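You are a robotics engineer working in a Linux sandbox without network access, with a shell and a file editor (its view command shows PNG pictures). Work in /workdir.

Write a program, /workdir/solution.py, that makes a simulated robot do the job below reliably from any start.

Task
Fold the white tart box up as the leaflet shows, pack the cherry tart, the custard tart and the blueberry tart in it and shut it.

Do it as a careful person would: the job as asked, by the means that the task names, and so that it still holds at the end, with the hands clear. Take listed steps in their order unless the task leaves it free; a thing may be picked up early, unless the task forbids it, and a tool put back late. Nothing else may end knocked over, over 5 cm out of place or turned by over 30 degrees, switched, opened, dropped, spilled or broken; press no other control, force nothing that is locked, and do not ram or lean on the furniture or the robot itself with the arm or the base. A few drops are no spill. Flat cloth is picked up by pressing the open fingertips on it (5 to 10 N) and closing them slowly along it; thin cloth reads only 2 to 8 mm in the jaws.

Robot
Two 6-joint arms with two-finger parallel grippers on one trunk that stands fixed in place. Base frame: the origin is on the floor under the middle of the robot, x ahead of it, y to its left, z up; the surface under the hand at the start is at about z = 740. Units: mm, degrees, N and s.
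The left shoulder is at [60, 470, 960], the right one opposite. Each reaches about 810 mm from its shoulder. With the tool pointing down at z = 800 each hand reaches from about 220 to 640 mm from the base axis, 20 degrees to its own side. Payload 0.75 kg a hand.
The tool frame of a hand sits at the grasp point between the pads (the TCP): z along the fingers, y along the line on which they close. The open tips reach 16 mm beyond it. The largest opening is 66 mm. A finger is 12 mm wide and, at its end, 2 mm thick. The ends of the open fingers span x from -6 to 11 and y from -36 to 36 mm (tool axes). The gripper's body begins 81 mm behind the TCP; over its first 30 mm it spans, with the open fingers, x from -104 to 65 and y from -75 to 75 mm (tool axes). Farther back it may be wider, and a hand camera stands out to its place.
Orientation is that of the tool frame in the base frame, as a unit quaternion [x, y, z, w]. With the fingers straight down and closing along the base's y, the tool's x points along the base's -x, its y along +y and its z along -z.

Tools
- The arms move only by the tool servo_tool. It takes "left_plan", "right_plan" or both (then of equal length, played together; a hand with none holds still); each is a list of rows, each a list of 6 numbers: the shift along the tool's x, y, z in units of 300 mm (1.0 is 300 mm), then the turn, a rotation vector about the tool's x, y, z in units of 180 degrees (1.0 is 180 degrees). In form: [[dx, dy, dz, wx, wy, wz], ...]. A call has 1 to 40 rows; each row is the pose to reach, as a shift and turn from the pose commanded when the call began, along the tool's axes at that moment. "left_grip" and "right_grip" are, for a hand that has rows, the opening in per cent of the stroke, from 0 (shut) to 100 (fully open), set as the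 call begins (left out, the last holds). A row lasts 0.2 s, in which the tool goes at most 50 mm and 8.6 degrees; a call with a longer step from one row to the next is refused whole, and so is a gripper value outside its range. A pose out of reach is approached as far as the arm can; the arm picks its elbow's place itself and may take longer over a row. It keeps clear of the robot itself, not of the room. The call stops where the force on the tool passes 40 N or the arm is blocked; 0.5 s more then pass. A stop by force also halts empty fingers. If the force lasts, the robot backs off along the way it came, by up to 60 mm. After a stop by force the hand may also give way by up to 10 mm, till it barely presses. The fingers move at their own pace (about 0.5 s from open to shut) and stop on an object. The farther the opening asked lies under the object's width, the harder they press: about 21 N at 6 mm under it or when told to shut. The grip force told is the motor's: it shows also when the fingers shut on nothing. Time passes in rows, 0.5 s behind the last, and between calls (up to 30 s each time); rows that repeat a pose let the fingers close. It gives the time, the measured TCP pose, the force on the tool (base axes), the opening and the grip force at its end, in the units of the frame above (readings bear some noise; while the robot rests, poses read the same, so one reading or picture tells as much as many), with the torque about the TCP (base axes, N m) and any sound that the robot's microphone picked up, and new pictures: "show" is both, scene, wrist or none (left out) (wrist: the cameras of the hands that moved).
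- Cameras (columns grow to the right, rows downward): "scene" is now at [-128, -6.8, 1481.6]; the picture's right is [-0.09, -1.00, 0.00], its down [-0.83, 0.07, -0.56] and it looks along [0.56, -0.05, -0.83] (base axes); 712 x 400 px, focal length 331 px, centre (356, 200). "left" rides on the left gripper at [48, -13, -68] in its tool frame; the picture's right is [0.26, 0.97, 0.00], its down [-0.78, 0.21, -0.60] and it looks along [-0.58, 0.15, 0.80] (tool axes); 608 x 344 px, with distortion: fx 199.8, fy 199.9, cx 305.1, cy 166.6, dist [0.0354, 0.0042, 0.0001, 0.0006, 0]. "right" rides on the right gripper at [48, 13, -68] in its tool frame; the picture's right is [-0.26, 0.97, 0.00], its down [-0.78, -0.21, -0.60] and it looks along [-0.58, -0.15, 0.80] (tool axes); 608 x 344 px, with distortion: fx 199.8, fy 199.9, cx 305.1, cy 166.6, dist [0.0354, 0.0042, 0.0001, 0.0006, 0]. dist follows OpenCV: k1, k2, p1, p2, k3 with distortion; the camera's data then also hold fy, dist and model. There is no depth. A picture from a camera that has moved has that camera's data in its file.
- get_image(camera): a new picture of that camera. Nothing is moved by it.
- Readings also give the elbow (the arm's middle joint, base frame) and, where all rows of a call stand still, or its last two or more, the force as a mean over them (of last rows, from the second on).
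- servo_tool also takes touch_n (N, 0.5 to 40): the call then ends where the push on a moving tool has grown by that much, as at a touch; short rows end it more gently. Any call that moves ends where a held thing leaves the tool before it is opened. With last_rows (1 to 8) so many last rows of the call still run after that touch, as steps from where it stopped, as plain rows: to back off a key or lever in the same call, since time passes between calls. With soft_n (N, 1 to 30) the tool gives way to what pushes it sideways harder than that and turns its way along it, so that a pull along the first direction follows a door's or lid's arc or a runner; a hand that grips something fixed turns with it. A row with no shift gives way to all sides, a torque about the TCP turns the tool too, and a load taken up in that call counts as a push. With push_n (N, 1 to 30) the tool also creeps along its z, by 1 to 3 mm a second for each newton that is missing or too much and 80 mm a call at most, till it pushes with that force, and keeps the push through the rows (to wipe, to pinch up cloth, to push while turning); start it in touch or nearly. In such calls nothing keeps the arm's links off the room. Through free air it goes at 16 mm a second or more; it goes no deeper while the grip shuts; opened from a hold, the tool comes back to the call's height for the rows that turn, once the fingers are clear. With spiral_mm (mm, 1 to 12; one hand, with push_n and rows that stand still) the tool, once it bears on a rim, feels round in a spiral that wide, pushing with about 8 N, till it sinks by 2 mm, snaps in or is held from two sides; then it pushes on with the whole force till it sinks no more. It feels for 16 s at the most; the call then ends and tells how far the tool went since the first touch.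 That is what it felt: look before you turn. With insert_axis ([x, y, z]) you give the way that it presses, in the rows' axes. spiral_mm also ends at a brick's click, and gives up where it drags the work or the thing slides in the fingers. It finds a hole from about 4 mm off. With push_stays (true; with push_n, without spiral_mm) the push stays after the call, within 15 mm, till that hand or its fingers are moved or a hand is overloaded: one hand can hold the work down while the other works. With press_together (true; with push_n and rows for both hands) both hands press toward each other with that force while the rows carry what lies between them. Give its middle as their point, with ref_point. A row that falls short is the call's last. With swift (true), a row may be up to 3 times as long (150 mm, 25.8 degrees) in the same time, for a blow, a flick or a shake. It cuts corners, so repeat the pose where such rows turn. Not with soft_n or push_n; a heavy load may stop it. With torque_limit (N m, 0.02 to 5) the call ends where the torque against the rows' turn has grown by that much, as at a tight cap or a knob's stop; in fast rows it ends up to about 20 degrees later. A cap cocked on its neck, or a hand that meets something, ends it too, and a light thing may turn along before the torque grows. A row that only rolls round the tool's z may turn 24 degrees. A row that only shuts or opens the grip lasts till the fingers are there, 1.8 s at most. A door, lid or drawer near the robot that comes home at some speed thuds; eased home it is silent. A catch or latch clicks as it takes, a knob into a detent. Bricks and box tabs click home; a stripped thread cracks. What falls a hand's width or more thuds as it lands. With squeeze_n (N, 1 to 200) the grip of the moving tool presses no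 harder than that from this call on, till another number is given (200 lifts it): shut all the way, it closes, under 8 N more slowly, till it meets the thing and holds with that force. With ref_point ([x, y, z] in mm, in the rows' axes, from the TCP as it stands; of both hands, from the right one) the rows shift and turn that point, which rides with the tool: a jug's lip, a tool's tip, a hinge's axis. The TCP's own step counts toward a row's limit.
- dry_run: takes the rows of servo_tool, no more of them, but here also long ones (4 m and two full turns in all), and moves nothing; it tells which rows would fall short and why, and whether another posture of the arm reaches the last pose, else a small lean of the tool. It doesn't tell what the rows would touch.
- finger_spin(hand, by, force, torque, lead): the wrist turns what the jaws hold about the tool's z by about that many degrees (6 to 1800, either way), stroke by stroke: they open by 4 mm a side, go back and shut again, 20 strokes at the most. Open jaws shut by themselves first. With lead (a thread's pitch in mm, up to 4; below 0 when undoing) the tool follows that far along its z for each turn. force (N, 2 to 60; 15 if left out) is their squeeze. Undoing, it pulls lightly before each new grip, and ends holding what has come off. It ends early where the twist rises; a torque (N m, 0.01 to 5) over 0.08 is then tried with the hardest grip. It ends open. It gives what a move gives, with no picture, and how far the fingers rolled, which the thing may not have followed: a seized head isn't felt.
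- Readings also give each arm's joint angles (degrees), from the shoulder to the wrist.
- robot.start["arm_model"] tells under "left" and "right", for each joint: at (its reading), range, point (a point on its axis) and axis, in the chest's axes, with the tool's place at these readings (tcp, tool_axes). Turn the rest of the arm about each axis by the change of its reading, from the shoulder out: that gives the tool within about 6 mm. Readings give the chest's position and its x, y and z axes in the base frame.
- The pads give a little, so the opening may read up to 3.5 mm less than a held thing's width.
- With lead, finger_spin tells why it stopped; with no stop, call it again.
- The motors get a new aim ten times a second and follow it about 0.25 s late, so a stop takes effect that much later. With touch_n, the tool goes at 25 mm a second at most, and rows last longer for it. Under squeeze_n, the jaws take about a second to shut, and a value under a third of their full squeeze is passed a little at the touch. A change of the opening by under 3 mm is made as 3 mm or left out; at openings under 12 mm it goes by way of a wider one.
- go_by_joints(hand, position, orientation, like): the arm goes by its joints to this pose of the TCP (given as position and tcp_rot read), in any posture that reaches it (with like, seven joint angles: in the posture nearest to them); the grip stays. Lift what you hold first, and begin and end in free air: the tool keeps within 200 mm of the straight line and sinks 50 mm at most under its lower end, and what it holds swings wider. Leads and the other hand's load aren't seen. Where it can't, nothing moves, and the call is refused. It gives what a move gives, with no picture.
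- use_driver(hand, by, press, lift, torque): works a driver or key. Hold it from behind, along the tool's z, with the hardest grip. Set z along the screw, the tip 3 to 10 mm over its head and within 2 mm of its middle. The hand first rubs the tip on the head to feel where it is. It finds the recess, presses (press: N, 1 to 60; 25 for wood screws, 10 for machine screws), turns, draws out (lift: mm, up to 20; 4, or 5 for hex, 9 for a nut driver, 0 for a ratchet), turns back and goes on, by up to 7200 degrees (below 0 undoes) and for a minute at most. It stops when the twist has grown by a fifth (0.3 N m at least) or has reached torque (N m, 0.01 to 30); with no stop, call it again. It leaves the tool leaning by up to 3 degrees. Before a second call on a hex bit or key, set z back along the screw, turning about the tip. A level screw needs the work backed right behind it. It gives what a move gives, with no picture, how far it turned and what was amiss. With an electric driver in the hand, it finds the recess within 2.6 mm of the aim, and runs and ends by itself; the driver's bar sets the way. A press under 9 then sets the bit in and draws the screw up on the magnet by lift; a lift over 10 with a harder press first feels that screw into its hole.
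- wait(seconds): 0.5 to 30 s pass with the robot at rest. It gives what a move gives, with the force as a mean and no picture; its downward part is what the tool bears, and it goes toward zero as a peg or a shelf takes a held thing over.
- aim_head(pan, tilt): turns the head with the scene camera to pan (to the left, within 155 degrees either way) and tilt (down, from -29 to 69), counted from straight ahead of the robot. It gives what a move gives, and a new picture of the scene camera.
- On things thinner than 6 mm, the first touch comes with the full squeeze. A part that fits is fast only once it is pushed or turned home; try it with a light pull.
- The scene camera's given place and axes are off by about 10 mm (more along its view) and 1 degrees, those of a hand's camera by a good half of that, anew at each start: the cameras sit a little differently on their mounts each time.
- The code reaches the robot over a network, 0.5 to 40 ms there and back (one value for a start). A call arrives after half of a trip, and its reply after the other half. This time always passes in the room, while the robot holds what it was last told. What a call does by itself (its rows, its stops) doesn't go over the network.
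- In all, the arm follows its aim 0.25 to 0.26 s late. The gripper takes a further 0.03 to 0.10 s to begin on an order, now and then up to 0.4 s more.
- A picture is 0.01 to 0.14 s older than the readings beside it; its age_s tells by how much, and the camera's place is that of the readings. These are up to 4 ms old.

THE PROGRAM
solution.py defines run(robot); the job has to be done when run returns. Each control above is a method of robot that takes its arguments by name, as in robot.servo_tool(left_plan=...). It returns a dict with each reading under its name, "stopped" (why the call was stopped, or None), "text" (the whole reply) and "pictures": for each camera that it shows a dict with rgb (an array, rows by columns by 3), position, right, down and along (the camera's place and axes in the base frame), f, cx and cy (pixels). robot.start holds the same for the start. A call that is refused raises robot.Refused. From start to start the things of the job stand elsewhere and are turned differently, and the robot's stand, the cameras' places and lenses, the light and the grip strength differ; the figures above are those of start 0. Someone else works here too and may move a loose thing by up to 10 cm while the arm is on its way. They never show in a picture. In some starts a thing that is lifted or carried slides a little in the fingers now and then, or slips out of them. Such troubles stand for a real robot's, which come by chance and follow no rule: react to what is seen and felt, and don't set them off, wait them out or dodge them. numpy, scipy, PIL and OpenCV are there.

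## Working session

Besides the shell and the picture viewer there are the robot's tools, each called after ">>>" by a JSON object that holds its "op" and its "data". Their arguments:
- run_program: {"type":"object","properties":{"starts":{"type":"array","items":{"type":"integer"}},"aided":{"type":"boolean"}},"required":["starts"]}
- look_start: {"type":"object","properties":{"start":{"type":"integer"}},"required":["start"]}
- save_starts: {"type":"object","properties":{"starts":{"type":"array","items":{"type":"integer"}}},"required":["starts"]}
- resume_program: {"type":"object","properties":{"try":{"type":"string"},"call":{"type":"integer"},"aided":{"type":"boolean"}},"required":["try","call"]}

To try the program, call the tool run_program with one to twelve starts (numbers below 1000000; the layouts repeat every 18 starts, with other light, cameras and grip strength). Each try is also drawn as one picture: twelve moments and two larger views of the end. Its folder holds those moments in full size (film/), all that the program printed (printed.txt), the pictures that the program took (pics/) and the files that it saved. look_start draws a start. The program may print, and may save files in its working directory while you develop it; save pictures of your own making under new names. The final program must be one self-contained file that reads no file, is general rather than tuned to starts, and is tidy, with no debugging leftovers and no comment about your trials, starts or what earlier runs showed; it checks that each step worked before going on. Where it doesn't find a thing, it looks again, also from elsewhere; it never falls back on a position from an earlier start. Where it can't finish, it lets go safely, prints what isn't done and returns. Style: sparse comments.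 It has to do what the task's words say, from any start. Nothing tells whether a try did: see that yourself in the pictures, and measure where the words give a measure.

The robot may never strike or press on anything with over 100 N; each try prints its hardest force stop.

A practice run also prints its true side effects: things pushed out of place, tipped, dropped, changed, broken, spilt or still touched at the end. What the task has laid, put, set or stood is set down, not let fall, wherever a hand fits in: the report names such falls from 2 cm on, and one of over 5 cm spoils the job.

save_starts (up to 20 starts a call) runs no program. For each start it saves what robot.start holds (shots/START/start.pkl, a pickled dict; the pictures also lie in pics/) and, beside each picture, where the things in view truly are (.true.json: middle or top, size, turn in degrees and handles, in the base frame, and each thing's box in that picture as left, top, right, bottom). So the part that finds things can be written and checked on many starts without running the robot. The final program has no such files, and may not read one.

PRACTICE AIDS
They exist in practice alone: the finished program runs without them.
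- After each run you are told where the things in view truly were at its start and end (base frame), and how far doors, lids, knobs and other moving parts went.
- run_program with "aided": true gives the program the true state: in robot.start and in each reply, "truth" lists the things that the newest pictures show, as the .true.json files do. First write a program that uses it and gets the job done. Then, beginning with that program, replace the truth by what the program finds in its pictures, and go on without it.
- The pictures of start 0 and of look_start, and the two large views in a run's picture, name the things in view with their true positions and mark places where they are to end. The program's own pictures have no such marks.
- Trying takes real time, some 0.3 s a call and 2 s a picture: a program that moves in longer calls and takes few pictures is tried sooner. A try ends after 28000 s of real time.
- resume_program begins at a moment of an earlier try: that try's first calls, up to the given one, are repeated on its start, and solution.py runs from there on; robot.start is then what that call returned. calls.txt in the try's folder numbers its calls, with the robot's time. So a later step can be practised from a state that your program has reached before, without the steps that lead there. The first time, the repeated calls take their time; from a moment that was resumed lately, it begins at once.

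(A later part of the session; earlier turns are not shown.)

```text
truly, at the start (base frame, mm): white tart box middle [427.0, 34.0, 741.0], turned 1.0 degrees; cherry tart middle [333.0, -248.0, 751.0], turned -47.0 degrees; white tart box inside top [427.0, 36.0, 743.0], turned 1.0 degrees; custard tart middle [454.0, -297.0, 751.0], turned -66.0 degrees; blueberry tart middle [640.0, -253.0, 751.0], turned 46.0 degrees; white tart box left side middle [316.0, 32.0, 741.0], turned to -0.0 degrees (shut 90.0, open 0.0); white tart box left back ear middle [315.0, 148.0, 741.0], turned to 0.0 degrees (shut 90.0, open 0.0); white tart box back wall middle [426.0, 150.0, 741.0], turned to -0.0 degrees (shut 90.0, open 0.0); white tart box left front ear middle [318.0, -83.0, 741.0], turned to -0.0 degrees (shut 90.0, open 0.0); white tart box front wall middle [429.0, -82.0, 741.0], turned to -0.0 degrees (shut 90.0, open 0.0); white tart box wall top middle [429.0, -112.0, 741.0], turned to -0.0 degrees (shut 90.0, open 0.0); white tart box right side middle [538.0, 36.0, 741.0], turned to -0.0 degrees (shut 90.0, open 0.0); white tart box inner wall middle [430.0, -141.0, 741.0], turned to -0.0 degrees (shut 90.0, open 0.0); white tart box right back ear middle [536.0, 151.0, 741.0], turned to 0.0 degrees (shut 90.0, open 0.0); white tart box left lid wing middle [324.0, 262.0, 741.0], turned to 0.0 degrees (shut 90.0, open 0.0); white tart box lid middle [424.0, 260.0, 741.0], turned to 0.0 degrees (shut 90.0, open 0.0)
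truly, at the end (base frame, mm): white tart box middle [436.0, -28.0, 741.0], turned 8.0 degrees; white tart box wall top middle [448.0, -113.0, 795.0], turned to 81.8 degrees (shut 90.0, open 0.0); white tart box front wall middle [449.0, -116.0, 768.0], turned to 89.5 degrees (shut 90.0, open 0.0); white tart box inner wall middle [448.0, -109.0, 769.0], turned to 97.3 degrees (shut 90.0, open 0.0); white tart box back wall middle [423.0, 61.0, 768.0], turned to 87.8 degrees (shut 90.0, open 0.0); white tart box left side middle [353.0, -40.0, 768.0], turned to 89.7 degrees (shut 90.0, open 0.0)
truly, parts that move: white tart box left side turns from 90 (shut) to 0 (open) degrees: -0 at the start, -0 to 157.4 on the way, 89.7 at the end; white tart box left back ear turns from 90 (shut) to 0 (open) degrees: 0 at the start, -67.1 to 150.3 on the way, 90.1 at the end; white tart box back wall turns from 90 (shut) to 0 (open) degrees: -0 at the start, -1.2 to 90.5 on the way, 87.8 at the end; white tart box left front ear turns from 90 (shut) to 0 (open) degrees: -0 at the start, -67.1 to 149 on the way, 89.6 at the end; white tart box front wall turns from 90 (shut) to 0 (open) degrees: -0 at the start, -0.1 to 90.5 on the way, 89.5 at the end; white tart box wall top turns from 90 (shut) to 0 (open) degrees: -0 at the start, -0 to 97 on the way, 81.8 at the end; white tart box right side turns from 90 (shut) to 0 (open) degrees: -0 at the start, -0 to 158 on the way, 91.2 at the end; white tart box inner wall turns from 90 (shut) to 0 (open) degrees: -0 at the start, -0 to 98.9 on the way, 97.3 at the end
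nn=19 err [-1.9  0.6 -0.3] sh0.84
== 328 fold the far front ear t670
  carry 332 cherry right [ 332. -248.] -> [ 310. -270.] slants [8, 8]
  slide 351 to (395 -30 -82)
# 386 (397 -31 -81) ffe=87 err [-2.4  0.5 -0.2] sh0.87
== 387 fold the near front ear t797
# 400 (397 -32 -81) nfe=86 err [-2.4  0.5 -0.2] sh0.83
== 406 lock the front wall t868
  carry 409 custard right [ 453. -296.] -> [ 515. -280.] slants [8, 8]
  NOTE 465 heard: click, click stopped in row 3 (right hand): the held thing left the tool
# 472 (397 -31 -81) fro=90 top=82 inn=98 ns=90 nfe=90 fs=90 ffe=90 err [-3.   0.8 -0.2] sh0.82
== 478 fold the far back ear t1031
# 490 (395 -28 -81) err [-2.5  2.1 -0.3] sh0.68
# 502 (395 -28 -81) fbe=88 err [-3.7  1.8 -0.5] sh0.85
== 503 fold the near back ear t1104
# 515 (395 -27 -81) nbe=87 err [-3.6  1.3 -0.5] sh0.70
== 522 fold the far wing t1176
  NOTE 538 stopped in row 5 (left hand): the held thing left the tool
# 549 (391 -27 -81) fw=22 err [-3.5  2.1 -0.4] sh0.71
  NOTE 567 stopped in row 5 (left hand): the held thing left the tool
# 578 (390 -26 -81) fw=57 err [-3.   2.2 -0.4] sh0.73
# 603 (390 -26 -81) fw=94 err [-3.2  1.1 -0.5] sh0.65
== 604 fold the near wing t1334
  slide 607 to (435 -15 -82)
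# 650 (435 -18 -82) nw=28 err [-3.2  1.1 -0.7] sh0.89
# 679 (436 -18 -82) nw=89 err [-3.8  0.2 -0.5] sh0.79
== 680 fold the flap t1463
  NOTE 699 stopped in row 2 (left hand): the held thing left the tool
# 707 (436 -25 -82) fla=34 err [-3.4  0.9 -0.3] sh0.92
# 732 (436 -26 -82) fla=63 err [-3.1  1.  -0.6] sh0.89 SAW fla=59/63
== 735 raise the back wall t1535
# 747 (436 -26 -82) err [-2.7  0.9 -0.4] sh0.67 SAW nw=95/89
# 758 (436 -25 -82) bac=18 err [-2.4  0.6 -0.3] sh0.69 SAW nw=93/89
# 774 (437 -25 -82) bac=38 err [-4.2  0.5 -0.3] sh0.69
== 781 pack t1632
  carry 785 cherry right [ 304. -276.] -> [401.  10.] slants [8, 8]
  carry 809 custard right [ 514. -280.] -> [410. -62.] slants [8, 8]
  carry 833 blueberry right [ 638. -252.] -> [459. -23.] slants [16, 16]
== 854 shut the lid t1736
# 874 (435 -27 -82) lid=60 fla=63 err [-2.5  1.  -0.2] sh0.60
    877 tipped d(2 2 0.2) fw=94 l F[-0.  1.  1.] m[-3.  5. -0.] w54/0 r F[-0.  1. -0.] m[1. 2. 0.] w40/0
    888 tucked d(2 3 0.7) fw=94 l F[-0.  0. -0.] m[-2.  2. -0.] w54/0 r F[ 0. -1.  0.] m[-2.  0.  1.] w56/0
# 889 (436 -28 -82) lid=85 fla=92 err [-2.8  0.9 -0.1] sh0.58
# 903 (436 -28 -82) bac=88 lid=85 fla=85 nw=89 fw=94 err [-3.5 -0.3 -0.6] sh0.87
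The box is folded, packed and shut.
calls 903 real 1854

start 83: the program ran to its end; ended at 1639 s after 989 calls; force stops 0; side effects: none; picture: runs/079_start83/film.png
truly, at the start (base frame, mm): white tart box middle [302.0, 188.0, 741.0], turned 64.0 degrees; cherry tart middle [466.0, -59.0, 751.0], turned -46.0 degrees; white tart box inside top [300.0, 189.0, 743.0], turned 64.0 degrees; custard tart middle [563.0, -214.0, 751.0], turned -103.0 degrees; blueberry tart middle [591.0, 178.0, 751.0], turned -136.0 degrees; white tart box right side middle [350.0, 288.0, 741.0], turned to -0.0 degrees (shut 90.0, open 0.0); white tart box right front ear middle [454.0, 238.0, 741.0], turned to -0.0 degrees (shut 90.0, open 0.0); white tart box front wall middle [406.0, 138.0, 741.0], turned to -0.0 degrees (shut 90.0, open 0.0); white tart box wall top middle [433.0, 125.0, 741.0], turned to -0.0 degrees (shut 90.0, open 0.0); white tart box right back ear middle [246.0, 338.0, 741.0], turned to 0.0 degrees (shut 90.0, open 0.0); white tart box back wall middle [198.0, 238.0, 741.0], turned to -0.0 degrees (shut 90.0, open 0.0); white tart box inner wall middle [460.0, 112.0, 741.0], turned to -0.0 degrees (shut 90.0, open 0.0); white tart box left side middle [254.0, 88.0, 741.0], turned to -0.0 degrees (shut 90.0, open 0.0); white tart box left front ear middle [357.0, 39.0, 741.0], turned to -0.0 degrees (shut 90.0, open 0.0); leaflet middle [629.0, 384.0, 873.0], turned -44.0 degrees
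truly, at the end (base frame, mm): leaflet middle [629.0, 384.0, 873.0], turned -44.0 degrees; white tart box wall top middle [453.0, -115.0, 795.0], turned to 80.5 degrees (shut 90.0, open 0.0); white tart box front wall middle [454.0, -118.0, 768.0], turned to 89.6 degrees (shut 90.0, open 0.0); white tart box inner wall middle [452.0, -111.0, 769.0], turned to 98.7 degrees (shut 90.0, open 0.0); white tart box left side middle [352.0, -51.0, 768.0], turned to 90.7 degrees (shut 90.0, open 0.0); white tart box back wall middle [412.0, 56.0, 768.0], turned to 87.7 degrees (shut 90.0, open 0.0)
truly, parts that move: white tart box right side turns from 90 (shut) to 0 (open) degrees: -0 at the start, -0 to 159.1 on the way, 90.3 at the end; white tart box right front ear turns from 90 (shut) to 0 (open) degrees: -0 at the start, -72.3 to 149.9 on the way, 89.6 at the end; white tart box front wall turns from 90 (shut) to 0 (open) degrees: -0 at the start, -0.1 to 90.5 on the way, 89.6 at the end; white tart box wall top turns from 90 (shut) to 0 (open) degrees: -0 at the start, -0 to 97.7 on the way, 80.5 at the end; white tart box right back ear turns from 90 (shut) to 0 (open) degrees: 0 at the start, -72.3 to 151.3 on the way, 87.8 at the end; white tart box back wall turns from 90 (shut) to 0 (open) degrees: -0 at the start, -0.8 to 90.5 on the way, 87.7 at the end; white tart box inner wall turns from 90 (shut) to 0 (open) degrees: -0 at the start, -0.2 to 109.4 on the way, 98.7 at the end; white tart box left side turns from 90 (shut) to 0 (open) degrees: -0 at the start, -0 to 157.7 on the way, 90.7 at the end
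79 SAW nbe=82/87
== 591 fold the far wing t1355
# 594 (435 -16 -77) err [1.2 0.4 0. ] sh0.62 SAW nbe=83/87
# 616 (434 -16 -76) fw=8 err [1.2 0.1 0. ] sh0.65
# 642 (428 -17 -76) fw=38 err [1.3 0.2 0. ] sh0.67
# 667 (428 -16 -76) fw=94 err [ 1.4 -0.1 -0.2] sh0.68
== 668 fold the near wing t1495
  NOTE 688 stopped in row 4 (left hand): the held thing left the tool
# 699 (430 -15 -76) nw=20 err [ 1.4 -0.3 -0.2] sh0.81
# 730 (429 -14 -77) nw=51 err [ 1.4 -0.3  0.1] sh0.79
# 753 (428 -13 -77) nw=94 err [ 0.4 -0.5 -0.1] sh0.78 SAW nw=100/94
== 754 fold the flap t1608
# 757 (428 -13 -77) err [ 1.2 -0.1  0.1] sh0.92 SAW nw=99/94
# 782 (429 -18 -77) fla=27 err [ 1.5 -0.2  0.2] sh0.92 SAW nw=99/94
# 786 (429 -18 -77) err [ 1.1 -0.1  0.1] sh0.91 SAW nw=99/94
# 805 (430 -18 -77) fla=63 err [0.8 0.1 0. ] sh0.91 SAW nw=99/94
== 808 raise the back wall t1690
# 811 (430 -18 -77) err [ 1.1 -0.2  0.1] sh0.88 SAW nw=99/94
# 818 (430 -18 -77) err [ 1.1  0.5 -0. ] sh0.73 SAW nw=99/94
# 831 (431 -18 -77) bac=18 err [0.4 1.3 0.3] sh0.63 SAW nw=98/90
# 835 (431 -18 -77) err [ 0.3  1.2 -0. ] sh0.74 SAW nw=96/90
# 848 (431 -18 -77) bac=38 err [-0.5  1.4 -0.4] sh0.65 SAW nw=95/90
== 855 pack t1795
  tarts off 856 {'cu': array([ 4., -5.]), 'bl': array([3., 1.]), 'ch': array([ 2., -2.])}
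  carry 860 cherry left [560.  78.] -> [397.  15.] slants [16, 8]
# 881 (430 -19 -78) err [-0.1  0.2 -0.2] sh0.85 SAW nw=94/90
  tarts off 882 {'cu': array([ 4., -5.]), 'bl': array([3., 1.]), 'ch': array([1., 3.])}
  carry 885 custard right [ 564. -213.] -> [411. -56.] slants [8, 8]
  carry 905 blueberry left [594. 179.] -> [458. -13.] slants [24, 24]
  tarts off 926 {'ch': array([1., 3.]), 'cu': array([ 2., -2.]), 'bl': array([5., 1.])}
== 926 shut the lid t1924
  tarts off 927 {'ch': array([1., 3.]), 'cu': array([ 2., -2.]), 'bl': array([5., 1.])}
  slide 927 to (435 -30 -76)
# 930 (430 -19 -78) err [1.9 0.4 0.1] sh0.80
# 940 (434 -28 -76) err [ 1.5  0.3 -0.1] sh0.81 SAW fw=86/90
# 961 (433 -30 -77) lid=59 fla=63 err [1.  0.5 0.2] sh0.74
    964 tipped d(0 -1 -0.2) bac=90 lid=59 fw=90 fbe=88 l F[-0.  2.  0.] m[-1.  7. -1.] w54/0 r F[ 0. -1. -2.] m[ 1. -1. -1.] w40/0
    974 tucked d(1 -2 0.1) lid=83 fla=94 fw=90 fbe=88 l F[ 0. -0. -0.] m[1. 2. 0.] w54/0 r F[ 1. -2.  0.] m[-1.  0.  2.] w56/0
# 975 (433 -31 -76) lid=83 fla=94 err [ 1.   0.3 -0.1] sh0.59
# 989 (433 -31 -76) bac=88 lid=83 fla=85 nw=90 fw=90 err [ 0.7 -1.  -0. ] sh0.92 SAW bac=82/88
The box is folded, packed and shut.
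calls 989 real 2099
```

```bash
cd /workdir && grep -n "" runs/079_start72/printed.txt | cut -c1-220 | sed -n 1,140p
```

```text
1:  sight rejected left 23
2:# 28 (405 266 -23) err [-10.   -2.2  -0.7] sh0.93
3:  sight rejected right 33
4:  sight rejected right 35
5:  sight rejected right 37
6:  sight rejected right 39
7:  sight rejected right 43
8:# 48 (405 266 -23) err [ 3.4 -7.8 -1.1] sh0.93
9:  tarts off 52 {'ch': array([ 0., -6.]), 'bl': array([  0., -10.]), 'cu': array([-1., -8.])}
10:== 52 fold the far side t98
11:# 78 (404 263 -23) fs=28 ffe=0 fbe=0 err [ 4.1 -7.9 -1.2] sh0.84 SAW fbe=-13/0
12:# 82 (404 263 -23) err [ 4.  -7.9 -1.2] sh0.84 SAW fbe=-12/0
13:# 103 (403 265 -23) fs=83 ffe=0 fbe=0 err [ 4.  -7.6 -0.8] sh0.92
14:  carry 109 blueberry left [615.  31.] -> [560.  55.] slants [42, 42]
15:  tarts off 126 {'ch': array([ 0., -6.]), 'cu': array([-1., -8.]), 'bl': array([  0., -12.])}
16:# 148 (403 266 -23) fs=93 ffe=-36 fbe=-36 err [ 4.4 -8.1 -0.8] sh0.77
17:  tarts off 152 {'ch': array([ 0., -6.]), 'cu': array([-1., -8.]), 'bl': array([  0., -12.])}
18:  carry 156 custard right [519. -66.] -> [ 590. -190.] slants [8, 8]
19:  tarts off 175 {'ch': array([ 0., -6.]), 'bl': array([  0., -12.]), 'cu': array([ -8., -10.])}
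20:  carry 178 cherry right [355.  34.] -> [ 530. -260.] slants [8, 8]
21:  tarts off 197 {'bl': array([  0., -12.]), 'cu': array([ -8., -10.]), 'ch': array([-5., -8.])}
22:set the blueberry tart aside: a hand finds no room for its work
23:make room: the tarts are in the way
24:  tarts off 199 {'bl': array([  0., -12.]), 'cu': array([ -8., -10.]), 'ch': array([-5., -8.])}
25:set the blueberry tart aside: a hand finds no room for its work
26:make room: the tarts are in the way
27:  tarts off 201 {'bl': array([  0., -12.]), 'cu': array([ -8., -10.]), 'ch': array([-5., -8.])}
28:set the blueberry tart aside: a hand finds no room for its work
29:make room: the tarts are in the way
30:  tarts off 203 {'bl': array([  0., -12.]), 'cu': array([ -8., -10.]), 'ch': array([-5., -8.])}
31:set the blueberry tart aside: a hand finds no room for its work
32:make room: the tarts are in the way
33:  tarts off 205 {'bl': array([  0., -12.]), 'cu': array([ -8., -10.]), 'ch': array([-5., -8.])}
34:set the blueberry tart aside: a hand finds no room for its work
35:make room: the tarts are in the way
36:  tarts off 207 {'bl': array([  0., -12.]), 'cu': array([ -8., -10.]), 'ch': array([-5., -8.])}
37:set the blueberry tart aside: a hand finds no room for its work
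38:make room: the tarts are in the way
39:== 243 fold the near side t586
40:# 269 (403 268 -23) ns=2 nfe=0 nbe=0 err [ 3.  -8.3 -1.2] sh0.86
41:# 293 (403 269 -24) ns=30 nfe=0 nbe=0 err [ 3.3 -8.3 -1.2] sh0.81
42:# 317 (402 269 -24) ns=87 nfe=-17 nbe=-17 err [ 3.2 -8.5 -1.4] sh0.78
43:# 341 (401 269 -24) ns=94 nfe=-40 nbe=-40 err [ 3.2 -8.7 -1.4] sh0.80
44:== 344 raise the inner wall t777
45:  tarts off 345 {'bl': array([  0., -12.]), 'cu': array([ -8., -10.]), 'ch': array([-5., -8.])}
46:  carry 348 blueberry left [558.  56.] -> [650. 190.] slants [24, 24]
47:  tarts off 364 {'cu': array([ -8., -10.]), 'ch': array([-5., -8.]), 'bl': array([  1., -16.])}
48:  slide 364 to (435 -15 -82)
49:# 375 (438 -8 -81) err [-2.4 -8.7 -1.1] sh0.74 SAW nbe=-36/-32
50:# 404 (437 -6 -81) inn=18 err [-2.9 -8.1 -1.4] sh0.67
51:== 411 fold the far front ear t906
52:  tarts off 412 {'cu': array([ -8., -10.]), 'ch': array([-5., -8.]), 'bl': array([  1., -16.])}
53:  slide 412 to (395 -30 -82)
54:# 434 (400 -23 -81) err [-2.3 -5.8 -1. ] sh0.72
55:# 444 (401 -24 -81) ffe=86 err [-1.8 -5.8 -1.1] sh0.71
56:== 445 fold the near front ear t996
57:# 448 (401 -24 -81) err [-3.  -7.9 -1.3] sh0.58
58:# 457 (401 -24 -81) nfe=87 err [-3.5 -7.3 -1.3] sh0.63 SAW ns=94/90
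59:== 463 lock the front wall t1069
60:# 473 (401 -23 -81) err [-0.7 -6.6 -1.1] sh0.74
61:  NOTE 494 stopped in row 5 (right hand): the held thing left the tool
62:  NOTE 502 stopped in row 2 (right hand): the held thing left the tool
63:# 515 (403 -22 -80) fro=90 top=70 inn=108 ns=90 nfe=90 fs=90 ffe=90 err [-2.6 -6.2 -1.3] sh0.79 SAW top=82/70 SAW inn=98/108
64:== 521 press the tabs home t1219
65:# 524 (403 -22 -80) err [-0.8 -7.6 -1.1] sh0.76 SAW top=81/70 SAW inn=98/108
66:# 537 (402 -22 -80) err [-2.3 -8.3 -0.9] sh0.83 SAW top=81/70 SAW inn=98/108
67:# 540 (402 -22 -80) err [-0.8 -7.8 -1.1] sh0.77 SAW top=81/70 SAW inn=98/108
68:# 554 (402 -23 -80) err [-2.1 -8.2 -1.3] sh0.85 SAW top=81/70 SAW inn=98/107
69:# 557 (402 -23 -80) err [-0.6 -7.7 -1.1] sh0.76 SAW top=81/70 SAW inn=98/107
70:# 571 (402 -23 -80) err [-2.2 -8.2 -1. ] sh0.85 SAW top=81/70 SAW inn=98/107
71:could not press the tabs home
72:== 571 fold the far back ear t1298
73:# 574 (402 -23 -80) err [-3.  -8.6 -1.3] sh0.77 SAW top=81/70 SAW inn=98/107
74:# 580 (402 -23 -80) err [-2.7 -8.4 -1.2] sh0.59 SAW top=81/70 SAW inn=98/106
75:# 592 (404 -22 -81) fbe=87 err [-3.2 -8.3 -1.1] sh0.74 SAW top=81/71 SAW inn=98/104
76:== 593 fold the near back ear t1374
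77:# 596 (404 -22 -81) err [-3.3 -8.8 -1. ] sh0.65 SAW top=81/71 SAW inn=98/103
78:# 608 (405 -22 -81) nbe=86 err [-4.1 -8.2 -1.2] sh0.64 SAW top=81/63 SAW inn=98/63
79:== 615 fold the far wing t1445
80:# 618 (402 -13 -81) err [-2.9 -8.4 -1.1] sh0.59 SAW inn=98/61
81:  NOTE 633 stopped in row 5 (left hand): the held thing left the tool
82:# 644 (392 -12 -81) fw=22 err [-2.5 -7.4 -0.9] sh0.54
83:  NOTE 659 stopped in row 6 (left hand): the held thing left the tool
84:# 672 (388 -12 -81) fw=89 err [-1.6 -7.4 -1.1] sh0.52
85:== 673 fold the near wing t1551
86:  tarts off 676 {'cu': array([ -8., -10.]), 'ch': array([-5., -8.]), 'bl': array([  1., -16.])}
87:  slide 676 to (435 -15 -82)
88:# 679 (388 -12 -81) err [-2.7 -7.7 -1.3] sh0.60 SAW fro=90/52 SAW top=81/56 SAW inn=98/61
89:# 690 (440 -7 -80) err [-2.4 -8.7 -1. ] sh0.65 SAW fro=90/52 SAW top=81/56 SAW inn=98/61
90:# 694 (440 -7 -80) err [-2.2 -8.6 -1. ] sh0.73 SAW inn=98/61
91:# 718 (441 -8 -80) nw=31 err [-2.3 -8.7 -1. ] sh0.71 SAW fro=90/52 SAW inn=98/61
92:# 722 (441 -8 -80) err [-2.2 -8.9 -1. ] sh0.71 SAW inn=98/61
93:# 743 (440 -8 -81) nw=92 err [-1.6 -9.1 -1. ] sh0.63 SAW inn=98/61 SAW nw=96/92
94:== 744 fold the flap t1650
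95:# 747 (440 -8 -81) err [-1.9 -9.5 -1.1] sh0.73 SAW top=81/56
96:  NOTE 766 stopped in row 2 (left hand): the held thing left the tool
97:# 774 (441 -16 -81) fla=33 err [-2.3 -8.8 -1. ] sh0.69 SAW top=81/56
98:# 778 (441 -16 -81) err [-2.7 -8.9 -1.1] sh0.72 SAW top=81/56
99:# 799 (441 -17 -80) fla=62 err [-2.  -9.2 -1.3] sh0.69 SAW top=81/56
100:== 802 raise the back wall t1736
101:  tarts off 803 {'cu': array([ -8., -10.]), 'ch': array([-5., -8.]), 'bl': array([  1., -16.])}
102:  slide 803 to (435 -15 -76)
103:# 806 (441 -17 -80) err [-2.7 -9.2 -1.2] sh0.61 SAW fro=90/51 SAW top=81/56 SAW inn=98/61
104:# 817 (439 -8 -74) err [-2.9 -8.8 -1.2] sh0.66 SAW fro=90/51 SAW top=81/56 SAW inn=98/61
105:# 823 (439 -8 -74) err [-2.7 -8.2 -1.2] sh0.65 SAW fro=90/51 SAW top=81/56 SAW inn=98/61
106:# 832 (439 -8 -74) err [-2.7 -9.6 -1.2] sh0.73 SAW fro=90/46 SAW inn=98/65
107:# 842 (440 -8 -74) bac=18 err [-3.1 -9.2 -1.1] sh0.73 SAW fro=90/46 SAW inn=98/64
108:# 846 (440 -8 -74) err [-2.4 -7.9 -1.2] sh0.63 SAW fro=90/46 SAW inn=98/64
109:# 859 (440 -7 -75) bac=38 err [-2.8 -7.7 -0.6] sh0.71 SAW fro=90/46 SAW inn=98/64
110:== 866 pack t1869
111:  tarts off 867 {'cu': array([ -8., -10.]), 'ch': array([-5., -8.]), 'bl': array([  1., -16.])}
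112:  carry 870 cherry right [ 524. -260.] -> [403.  15.] slants [16, 16]
113:# 891 (440 -9 -75) err [-3.1 -8.5 -0.9] sh0.67 SAW fro=90/45 SAW inn=98/64
114:  tarts off 892 {'cu': array([ -8., -10.]), 'bl': array([  1., -16.]), 'ch': array([-0., -6.])}
115:  carry 895 custard right [ 586. -188.] -> [419. -55.] slants [8, 8]
116:# 915 (440 -9 -75) err [-3.1 -8.7 -1. ] sh0.67 SAW fro=90/45 SAW top=81/56 SAW inn=98/64
117:  tarts off 916 {'bl': array([  1., -16.]), 'ch': array([-0., -6.]), 'cu': array([-3., -7.])}
118:  carry 919 blueberry left [652. 190.] -> [464. -11.] slants [24, 24]
119:# 937 (440 -9 -75) err [-3.  -8.7 -1. ] sh0.67 SAW fro=90/45 SAW top=81/56 SAW inn=98/64 SAW fla=66/62
120:  tarts off 938 {'ch': array([-0., -6.]), 'cu': array([-3., -7.]), 'bl': array([-1., -9.])}
121:== 938 shut the lid t2006
122:# 941 (440 -9 -75) err [-2.9 -8.7 -1.2] sh0.58 SAW fro=90/45 SAW top=81/56 SAW inn=98/64 SAW fla=67/62
123:# 948 (440 -9 -75) err [-2.5 -9.8 -1.3] sh0.59 SAW fro=90/45 SAW top=81/57 SAW inn=98/66 SAW fla=68/62
124:# 956 (440 -10 -75) lid=55 fla=62 err [-0.8 -9.  -1.1] sh0.44 SAW top=81/56 SAW inn=98/64
125:    959 tipped d(-9 3 1.0) fro=44 top=56 inn=64 nw=90 nfe=88 fw=89 ffe=88 l F[-0.  1.  1.] m[-2.  5.  1.] w54/0 r F[ 0. -0. -1.] m[ 0. -1. -1.] w40/0
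126:    971 tucked d(-11 5 1.6) fro=43 top=55 inn=64 bac=90 lid=79 fla=55 nw=90 nfe=88 fw=89 ffe=88 l F[-0.  1.  1.] m[-1.  3.  1.] w54/0 r F[ 1. -3.  2.] m[-4.  1. 10.] w56/1
127:# 972 (441 -7 -74) lid=79 fla=55 err [-3.4 -9.5 -1.4] sh0.48 SAW fro=90/43 SAW top=81/55 SAW inn=98/64 SAW bac=86/90 SAW fla=36/55
128:# 982 (441 -9 -75) bac=51 lid=46 fla=54 nw=90 fw=89 err [-2.9 -8.3 -1.1] sh0.55 SAW fro=90/43 SAW top=81/55 SAW inn=98/63
129:# 985 (441 -9 -75) err [-1.8 -8.1 -1.2] sh0.47 SAW fro=90/43 SAW top=81/55 SAW inn=98/63
130:# 991 (441 -9 -75) err [-2.8 -8.4 -1.1] sh0.44 SAW fro=90/42 SAW top=81/58 SAW inn=98/66
131:# 999 (441 -9 -75) lid=64 fla=54 err [-4.  -9.1 -1.3] sh0.41 SAW top=81/56 SAW inn=98/64
132:    1002 tipped d(-8 6 1.4) fro=42 top=56 inn=64 nfe=88 fw=89 l F[-1. -1.  0.] m[ 0.  1. -1.] w54/0 r F[ 1. -1. -1.] m[ 0. -1. -1.] w40/0
133:    1012 tucked d(-3 7 1.5) fro=20 top=55 inn=67 fla=85 nfe=86 fw=88 l F[-0. -0. -1.] m[1. 2. 1.] w54/0 r F[-1.  2.  0.] m[-5. -1.  2.] w56/0
134:# 1013 (443 -13 -74) lid=85 fla=85 err [-4.3 -8.4 -2. ] sh0.41 SAW fro=90/20 SAW top=81/55 SAW inn=98/67 SAW fla=91/85
135:# 1027 (442 -20 -75) bac=88 lid=85 fla=74 nw=90 fw=88 err [-3.6 -8.9 -2. ] sh0.77 SAW fro=90/7 SAW top=81/56 SAW inn=98/63 SAW fla=86/74 SAW nfe=90/74 SAW ffe=90/74
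136:The box is folded, packed and shut.
137:Not sure: the tabs of the inner wall were not heard to click home.
138:calls 1027 real 2243
```

```bash
cd /workdir && for s in 73 74 75 76 77 78 79 80 81 82 83; do echo "--- $s"; grep -v "^#\|^==\|tarts off\|  carry\|  slide\|  drag\|tipped\|tucked\|held thing left the tool$" runs/079_start$s/printed.txt | cut -c1-170; done
```

```text
--- 73
  sight rejected right 47
  NOTE 100 stopped in row 2 (left hand): the force on the tool passed its limit at 40 N 
fold the far side: the left hand was stopped (stopped in row 2 (left hand): the force on the tool passed its limit at 40 N (the readings are from after the stop); the com
    w 30.4
set the blueberry tart aside: the fingers have missed the blueberry tart
  NOTE 472 heard: click, click
The box is folded, packed and shut.
calls 889 real 1871
--- 74
  NOTE 516 heard: click, click
The box is folded, packed and shut.
calls 975 real 2014
--- 75
  sight rejected right 36
  sight rejected right 44
  NOTE 316 stopped in row 2 (left hand): the force on the tool passed its limit at 40 N 
fold the near side: the left hand was stopped (stopped in row 2 (left hand): the force on the tool passed its limit at 40 N (the readings are from after the stop); the co
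  NOTE 497 heard: click, click
  NOTE 499 stopped in row 2 (left hand): the force on the tool passed its limit at 40 N 
lock the front wall: the right hand was stopped (stopped in row 2 (left hand): the force on the tool passed its limit at 40 N (the readings are from after the stop); the 
  NOTE 642 stopped in row 4 (left hand): the force on the tool passed its limit at 42 N 
fold the near wing: the left hand was stopped (stopped in row 4 (left hand): the force on the tool passed its limit at 42 N (the readings are from after the stop); the co
  NOTE 660 stopped in row 4 (left hand): the force on the tool passed its limit at 42 N 
fold the near wing: the left hand was stopped (stopped in row 4 (left hand): the force on the tool passed its limit at 42 N (the readings are from after the stop); the co
The box is folded, packed and shut.
calls 941 real 1951
--- 76
  NOTE 489 heard: click, click
The box is folded, packed and shut.
calls 953 real 1991
--- 77
  sight rejected right 41
  NOTE 141 stopped (left hand): the force on the tool passed its limit at 40 N 
  NOTE 496 heard: click, click
The box is folded, packed and shut.
calls 903 real 1877
--- 78
  sight rejected right 32
  sight rejected right 38
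The box is folded, packed and shut.
calls 886 real 1858
--- 79
    w 30.0
set the custard tart aside: the fingers have missed the custard tart
  NOTE 512 stopped in row 1 (left hand): the force on the tool passed its limit at 40 N 
lock the front wall: the right hand was stopped (stopped in row 1 (left hand): the force on the tool passed its limit at 40 N (the readings are from after the stop); the 
  NOTE 588 heard: click, click
The box is folded, packed and shut.
calls 991 real 2072
--- 80
  NOTE 86 stopped in row 8 (left hand): the force on the tool passed its limit at 40 N 
fold the far side: the left hand was stopped (stopped in row 8 (left hand): the force on the tool passed its limit at 40 N (the readings are from after the stop); the com
  NOTE 131 stopped in row 6 (left hand): the force on the tool passed its limit at 40 N 
fold the far side: the left hand was stopped (stopped in row 6 (left hand): the force on the tool passed its limit at 40 N (the readings are from after the stop); the com
  NOTE 155 stopped in row 1 (left hand): the force on the tool passed its limit at 40 N 
fold the far side: the left hand was stopped (stopped in row 1 (left hand): the force on the tool passed its limit at 40 N (the readings are from after the stop); the com
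  NOTE 413 stopped in row 13 (left hand): the force on the tool passed its limit at 40 N 
fold the near side: the left hand was stopped (stopped in row 13 (left hand): the force on the tool passed its limit at 40 N (the readings are from after the stop); the c
  NOTE 626 heard: click, click
The box is folded, packed and shut.
calls 1054 real 2151
--- 81
  sight rejected left 18
  NOTE 329 stopped (left hand): the force on the tool passed its limit at 40 N 
  NOTE 476 heard: click, click
The box is folded, packed and shut.
calls 957 real 1965
--- 82
The box is folded, packed and shut.
calls 903 real 1854
--- 83
  NOTE 499 heard: click, click
The box is folded, packed and shut.
calls 989 real 2099
```

```bash
cd /workdir && cat work/h3.py; OMP_NUM_THREADS=1 python3 work/h3.py 079_start72:473:572 2>&1 | cut -c1-200 | head -120
```

```text
exec(open('work/hd.py').read())
exec(open('src/e_job.py').read().split('class Carrier')[0].split('def stretch')[0])
def ft(side,w): return TIP+[0,side*w/2,0]
def show(run,a,b):
    L=pickle.load(open('runs/%s/log.pkl'%run,'rb')); base=[e for e in L[:a+1] if 'box' in e][-1]['box'][0]; print(run)
    for i in range(a,b):
        e=L[i]
        if 'box' in e: base=e['box'][0]
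        if e.get('call')!='servo_tool': continue
        A=Arm('right'); A.cal=e['cal']['right']; A.read(e); T=inv(base)@A.pose; P=sorted([tf(T,ft(s,A.width)) for s in (1,-1)],key=lambda p:p[0]); R=base[:3,:3].T
        print(i,'lead %5.1f %5.1f %5.1f trail %5.1f %5.1f w%.0f/%.0f sl%.0f'%(*P[0],*P[1][[0,2]],A.width,A.grip_force,deg(np.arctan2(-T[0,2],-T[2,2]))),'F',(R@A.force).round(),'L',(R@np.array(e['left_force'])).round(),(e['stopped'] or '')[:20],e.get('heard') or '')
if __name__=='__main__':
    for a in sys.argv[1:]:
        r,i,j=a.split(':'); show(r,int(i),int(j))
079_start72
475 lead 216.6   3.6   3.9 trail 216.6   3.9 w0/26 sl45 F [-0. -1. -0.] L [-5. -2. 19.]  
476 lead 216.5   3.9   3.4 trail 216.5   3.4 w0/26 sl45 F [ 0. -0. -1.] L [-4. -2. 18.]  
477 lead 216.0   3.6   3.6 trail 216.0   3.6 w0/26 sl45 F [ 0. -1.  0.] L [-4. -2. 18.]  
478 lead 193.2   4.2   3.0 trail 193.2   3.0 w0/26 sl45 F [ 1. -2. -0.] L [-4. -2. 18.]  
479 lead 170.8   4.5  46.1 trail 170.8  46.1 w0/26 sl45 F [ 2. -1. -1.] L [-6. -3. 18.]  
480 lead 150.0   7.6   1.9 trail 150.0   1.9 w0/25 sl45 F [ 4.  0. -1.] L [-6. -3. 18.]  
481 lead 107.8   6.7  48.5 trail 107.8  48.5 w0/25 sl44 F [ 2. -0. -1.] L [-6. -3. 18.]  
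482 lead  99.5   5.3  60.9 trail 108.6  52.1 w13/0 sl44 F [ 1.  1. -2.] L [-5. -3. 19.]  
483 lead  88.0   8.7  69.2 trail 107.5  50.1 w27/0 sl45 F [2. 0. 0.] L [-5. -2. 20.]  
484 lead  85.6   8.7  68.6 trail 105.1  49.5 w27/0 sl44 F [ 4. -1.  0.] L [-4. -1. 18.]  
485 lead  80.6  10.0  66.2 trail  99.9  46.9 w27/0 sl45 F [ 7. -4.  5.] L [-5. -3. 20.]  
486 lead  73.9  12.1  61.2 trail  93.5  41.3 w28/1 sl45 F [ 4. -1.  6.] L [-6. -3. 19.]  
487 lead  75.3  11.9  63.6 trail  94.7  43.9 w28/0 sl45 F [ 4. -2.  4.] L [-5. -4. 19.]  
488 lead  76.7  11.2  65.4 trail  91.9  50.0 w22/0 sl45 F [2. 1. 3.] L [-5. -2. 19.]  
489 lead  78.6  11.2  64.2 trail  90.4  52.3 w17/4 sl45 F [ 2. -1.  5.] L [-5. -1. 19.]  
490 lead  78.6  11.2  63.5 trail  90.4  51.5 w17/4 sl45 F [ 1.  3. 11.] L [-4. -1. 19.]  
491 lead  78.9  11.0  60.4 trail  91.4  47.9 w18/9 sl45 F [-0.  4. 16.] L [-3. -1. 17.]  
492 lead  83.8  10.6  55.4 trail  96.2  43.2 w17/8 sl44 F [-2.  6. 17.] L [-4. -1. 18.]  
494 lead  83.6   9.5  59.8 trail  94.5  48.8 w16/2 sl45 F [ 1. -2.  4.] L [-1. -1.  5.] stopped in row 5 (ri 
495 lead  83.6   9.5  59.9 trail  94.5  48.8 w16/2 sl45 F [ 1. -2.  4.] L [ 2. -1. 10.]  
496 lead  80.9   9.5  62.2 trail  91.4  51.6 w15/1 sl45 F [ 2.  0. -0.] L [-1. -0. 11.]  
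497 lead  71.9  10.4  66.1 trail  91.9  48.9 w26/0 sl41 F [ 1.  1. -1.] L [-1. -0. 12.]  
498 lead  58.9   9.9  58.3 trail  94.4  43.5 w38/0 sl23 F [1. 0. 0.] L [-2. -1. 12.]  
499 lead  49.0   9.8  36.4 trail  91.3  35.9 w42/0 sl1 F [-0.  1.  1.] L [-1. -1. 13.]  
500 lead  56.3  11.2  28.0 trail  89.9  27.6 w34/2 sl1 F [-1.  2.  2.] L [-1.  0. 12.]  
501 lead  59.9  10.0  20.1 trail  89.6  19.8 w30/4 sl1 F [ 2. -1. -1.] L [-0.  0. 13.]  
502 lead  66.5  11.2  20.1 trail  89.0  19.9 w22/9 sl0 F [-0. -1.  1.] L [-1. -1.  5.] stopped in row 2 (ri 
503 lead  66.6  11.1  20.1 trail  89.1  19.9 w22/9 sl0 F [-1. -0.  2.] L [ 5.  3. 11.]  
504 lead  66.5  11.3  20.0 trail  88.7  19.8 w22/9 sl1 F [1. 1. 6.] L [4. 3. 9.]  
505 lead  68.8  11.5  20.4 trail  88.9  19.9 w20/20 sl1 F [-1.  2.  1.] L [ 1.  1. 10.]  
506 lead  69.8  11.2  20.5 trail  88.6  20.0 w19/30 sl1 F [-2.  3.  1.] L [ 3.  2. 11.]  
507 lead  71.1  10.7  20.9 trail  88.5  20.6 w17/24 sl1 F [-1.  2. -0.] L [ 3.  2. 10.]  
508 lead  71.3  11.0  20.4 trail  88.4  20.0 w17/24 sl1 F [ 2. -2. 12.] L [3. 3. 8.]  
509 lead  71.6  11.2  20.0 trail  88.4  19.6 w17/22 sl1 F [ 0.  0. 21.] L [4. 2. 9.]  
510 lead  71.8  11.0  20.0 trail  88.3  19.6 w16/22 sl1 F [ 0.  1. 24.] L [4. 3. 9.]  
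511 lead  71.9  11.2  19.7 trail  88.4  19.4 w16/22 sl1 F [-2.  4. 33.] L [4. 3. 8.]  
512 lead  79.7  10.5  20.6 trail  88.1  20.5 w8/28 sl1 F [ 2. -2.  2.] L [ 2.  1. 10.]  
513 lead  69.9   8.1  21.3 trail  90.3  21.0 w20/0 sl1 F [ 1. -2.  0.] L [ 2.  2. 11.]  
514 lead  71.2   5.2 101.3 trail  91.6 101.0 w20/0 sl1 F [ 2. -2. -1.] L [ 2.  3. 10.]  
517 lead  72.2   1.7 105.3 trail  92.6 105.1 w20/0 sl1 F [-1.  2.  0.] L [ 2.  2. 11.]  
518 lead 357.2 -151.2 213.6 trail 422.6 212.1 w66/0 sl1 F [ 0. -0. -1.] L [ 2.  2. 10.]  
519 lead 357.3 -151.1 213.7 trail 422.6 212.2 w66/0 sl1 F [ 1. -0.  1.] L [-1. -1. -1.]  
520 lead 357.3 -151.1 213.7 trail 422.6 212.2 w66/0 sl1 F [-0.  0. -1.] L [ 0. -0. -0.]  
521 lead 357.3 -151.0 213.7 trail 422.6 212.3 w66/0 sl1 F [-1. -0. -0.] L [ 0. -0. -1.]  
522 lead 357.5 -151.8 213.7 trail 422.8 212.4 w66/0 sl1 F [-1. -2. -0.] L [-0. -1.  0.]  
523 lead  81.6  35.4 109.6 trail  82.3 108.8 w66/0 sl21 F [ 0. -1.  0.] L [ 0. -0. -0.]  
526 lead  83.6  35.3  68.1 trail  83.9  67.6 w66/0 sl21 F [ 1. -3. -1.] L [ 0. -0.  0.]  
527 lead  85.1  35.6  67.0 trail  85.3  66.4 w66/0 sl20 F [ 0.  0. -1.] L [-0.  0. -0.]  
528 lead  84.8  34.4  67.2 trail  85.0  66.9 w66/0 sl20 F [ 1. -1. -0.] L [ 0. -1.  0.]  
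529 lead  83.6  36.1  67.7 trail  83.7  66.8 w66/0 sl21 F [ 0.  0. -0.] L [ 0. -0. -0.]  
530 lead  84.5  34.4  58.2 trail  84.7  58.0 w66/0 sl20 F [ 1.  1. 16.] L [ 0. -0.  0.]  
531 lead  84.8 -31.8  57.6 trail  85.6  57.5 w66/0 sl20 F [-3.  4. 23.] L [-1. -0.  1.]  
532 lead  85.1 -31.8  57.6 trail  86.0  57.3 w66/0 sl20 F [-3.  4. 29.] L [-0.  0. -0.]  
533 lead  84.4  35.4  69.2 trail  84.8  68.4 w66/0 sl20 F [ 1. -1.  0.] L [-0. -0. -1.]  
534 lead 114.0  35.0 143.6 trail 114.1 142.8 w66/0 sl20 F [-0. -0. -2.] L [-0.  1.  0.]  
535 lead 113.8  35.1 142.2 trail 113.9 141.6 w66/0 sl20 F [-1.  1. -0.] L [ 0. -0.  0.]  
536 lead 356.7 -159.3 211.3 trail 421.9 210.6 w66/0 sl1 F [-0. -1. -1.] L [ 0. -0. -0.]  
538 lead 356.4 -158.7 210.0 trail 421.5 209.4 w66/0 sl0 F [-0.  1. -0.] L [-0.  0. -0.]  
539 lead  84.7 -17.0 104.8 trail  84.8 104.9 w30/0 sl20 F [-1. -1. -0.] L [-0.  0. -0.]  
542 lead  84.1 -12.5  64.9 trail  84.3  65.1 w30/0 sl20 F [ 1. -2. -1.] L [-0.  1.  0.]  
543 lead  83.9  16.3  63.3 trail  84.1  63.3 w30/0 sl20 F [-1.  0. -1.] L [-0. -0.  1.]  
544 lead  83.9  16.3  63.3 trail  84.0  63.3 w30/0 sl20 F [-0. -0. -2.] L [-0.  0. -0.]  
545 lead  83.1  17.3  63.8 trail  83.3  63.7 w30/0 sl20 F [ 1.  0. -1.] L [ 1. -0.  1.]  
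546 lead  82.1 -11.4  58.3 trail  82.2  58.4 w30/0 sl21 F [ 0.  3. 15.] L [ 1. -0.  1.]  
547 lead  83.2 -11.7  57.8 trail  83.7  57.7 w29/0 sl20 F [-3.  3. 27.] L [-1. -0.  0.]  
548 lead  83.2 -11.7  57.7 trail  83.8  57.6 w29/0 sl20 F [-3.  5. 31.] L [ 1. -0.  0.]  
549 lead  83.4 -11.8  57.6 trail  84.0  57.5 w29/0 sl20 F [-3.  4. 34.] L [1. 1. 0.]  
550 lead  85.6  17.8  64.8 trail  85.8  64.6 w30/0 sl20 F [ 1. -2. -1.] L [-1. -1. -0.]  
551 lead 112.3  16.7 140.3 trail 112.5 140.0 w30/0 sl20 F [ 1. -2. -1.] L [ 1.  1. -0.]  
552 lead 111.5 -13.0 138.2 trail 111.6 138.3 w30/0 sl20 F [-1.  2. -1.] L [ 0. -0. -0.]  
553 lead 356.2 -158.5 209.6 trail 421.4 209.2 w66/0 sl0 F [-2.  0.  0.] L [ 1. -0. -1.]  
555 lead 357.5 -159.1 210.2 trail 422.6 209.6 w66/0 sl0 F [-0. -1.  1.] L [ 0.  0. -0.]  
556 lead  85.6 -34.7 101.9 trail  85.8 101.9 w66/0 sl20 F [ 1. -1. -0.] L [ 0. -0. -0.]  
559 lead  82.8  36.0  64.0 trail  82.9  63.7 w66/0 sl20 F [-1.  1. -1.] L [1. 0. 0.]  
560 lead  84.5  35.8  64.3 trail  84.6  63.7 w66/0 sl20 F [-1.  1. -0.] L [ 0. -0. -0.]  
561 lead  85.0  32.4  62.3 trail  85.1  62.4 w66/0 sl20 F [ 0. -2.  0.] L [ 0. -1.  1.]  
562 lead  83.4 -31.0  64.1 trail  83.4  64.3 w66/0 sl20 F [-0.  0. -1.] L [-0. -0.  0.]  
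563 lead  82.7 -30.1  57.9 trail  83.5  57.8 w66/0 sl21 F [ 1. -1. 18.] L [ 0. -0.  0.]  
564 lead  83.1 -29.8  57.6 trail  85.1  57.2 w66/0 sl20 F [-2.  4. 29.] L [-0. -0.  0.]  
565 lead  83.6 -30.1  57.5 trail  85.7  56.9 w66/0 sl20 F [-3.  4. 32.] L [0. 0. 2.]  
566 lead  83.7 -30.1  57.4 trail  85.8  56.8 w66/0 sl20 F [-2.  4. 36.] L [-0. -1. -1.]  
567 lead  85.8  35.9  63.4 trail  85.9  62.9 w66/0 sl20 F [-1.  0.  0.] L [-0. -0.  0.]  
568 lead 111.4  34.7 139.4 trail 111.6 138.9 w66/0 sl20 F [1. 1. 0.] L [ 0. -0. -0.]  
569 lead 112.5  33.2 135.5 trail 112.7 135.7 w66/0 sl20 F [ 0.  1. -1.] L [0. 1. 0.]  
570 lead 356.2 -158.8 208.4 trail 421.4 208.2 w66/0 sl0 F [ 0. -0. -0.] L [ 0.  0. -0.]  
```

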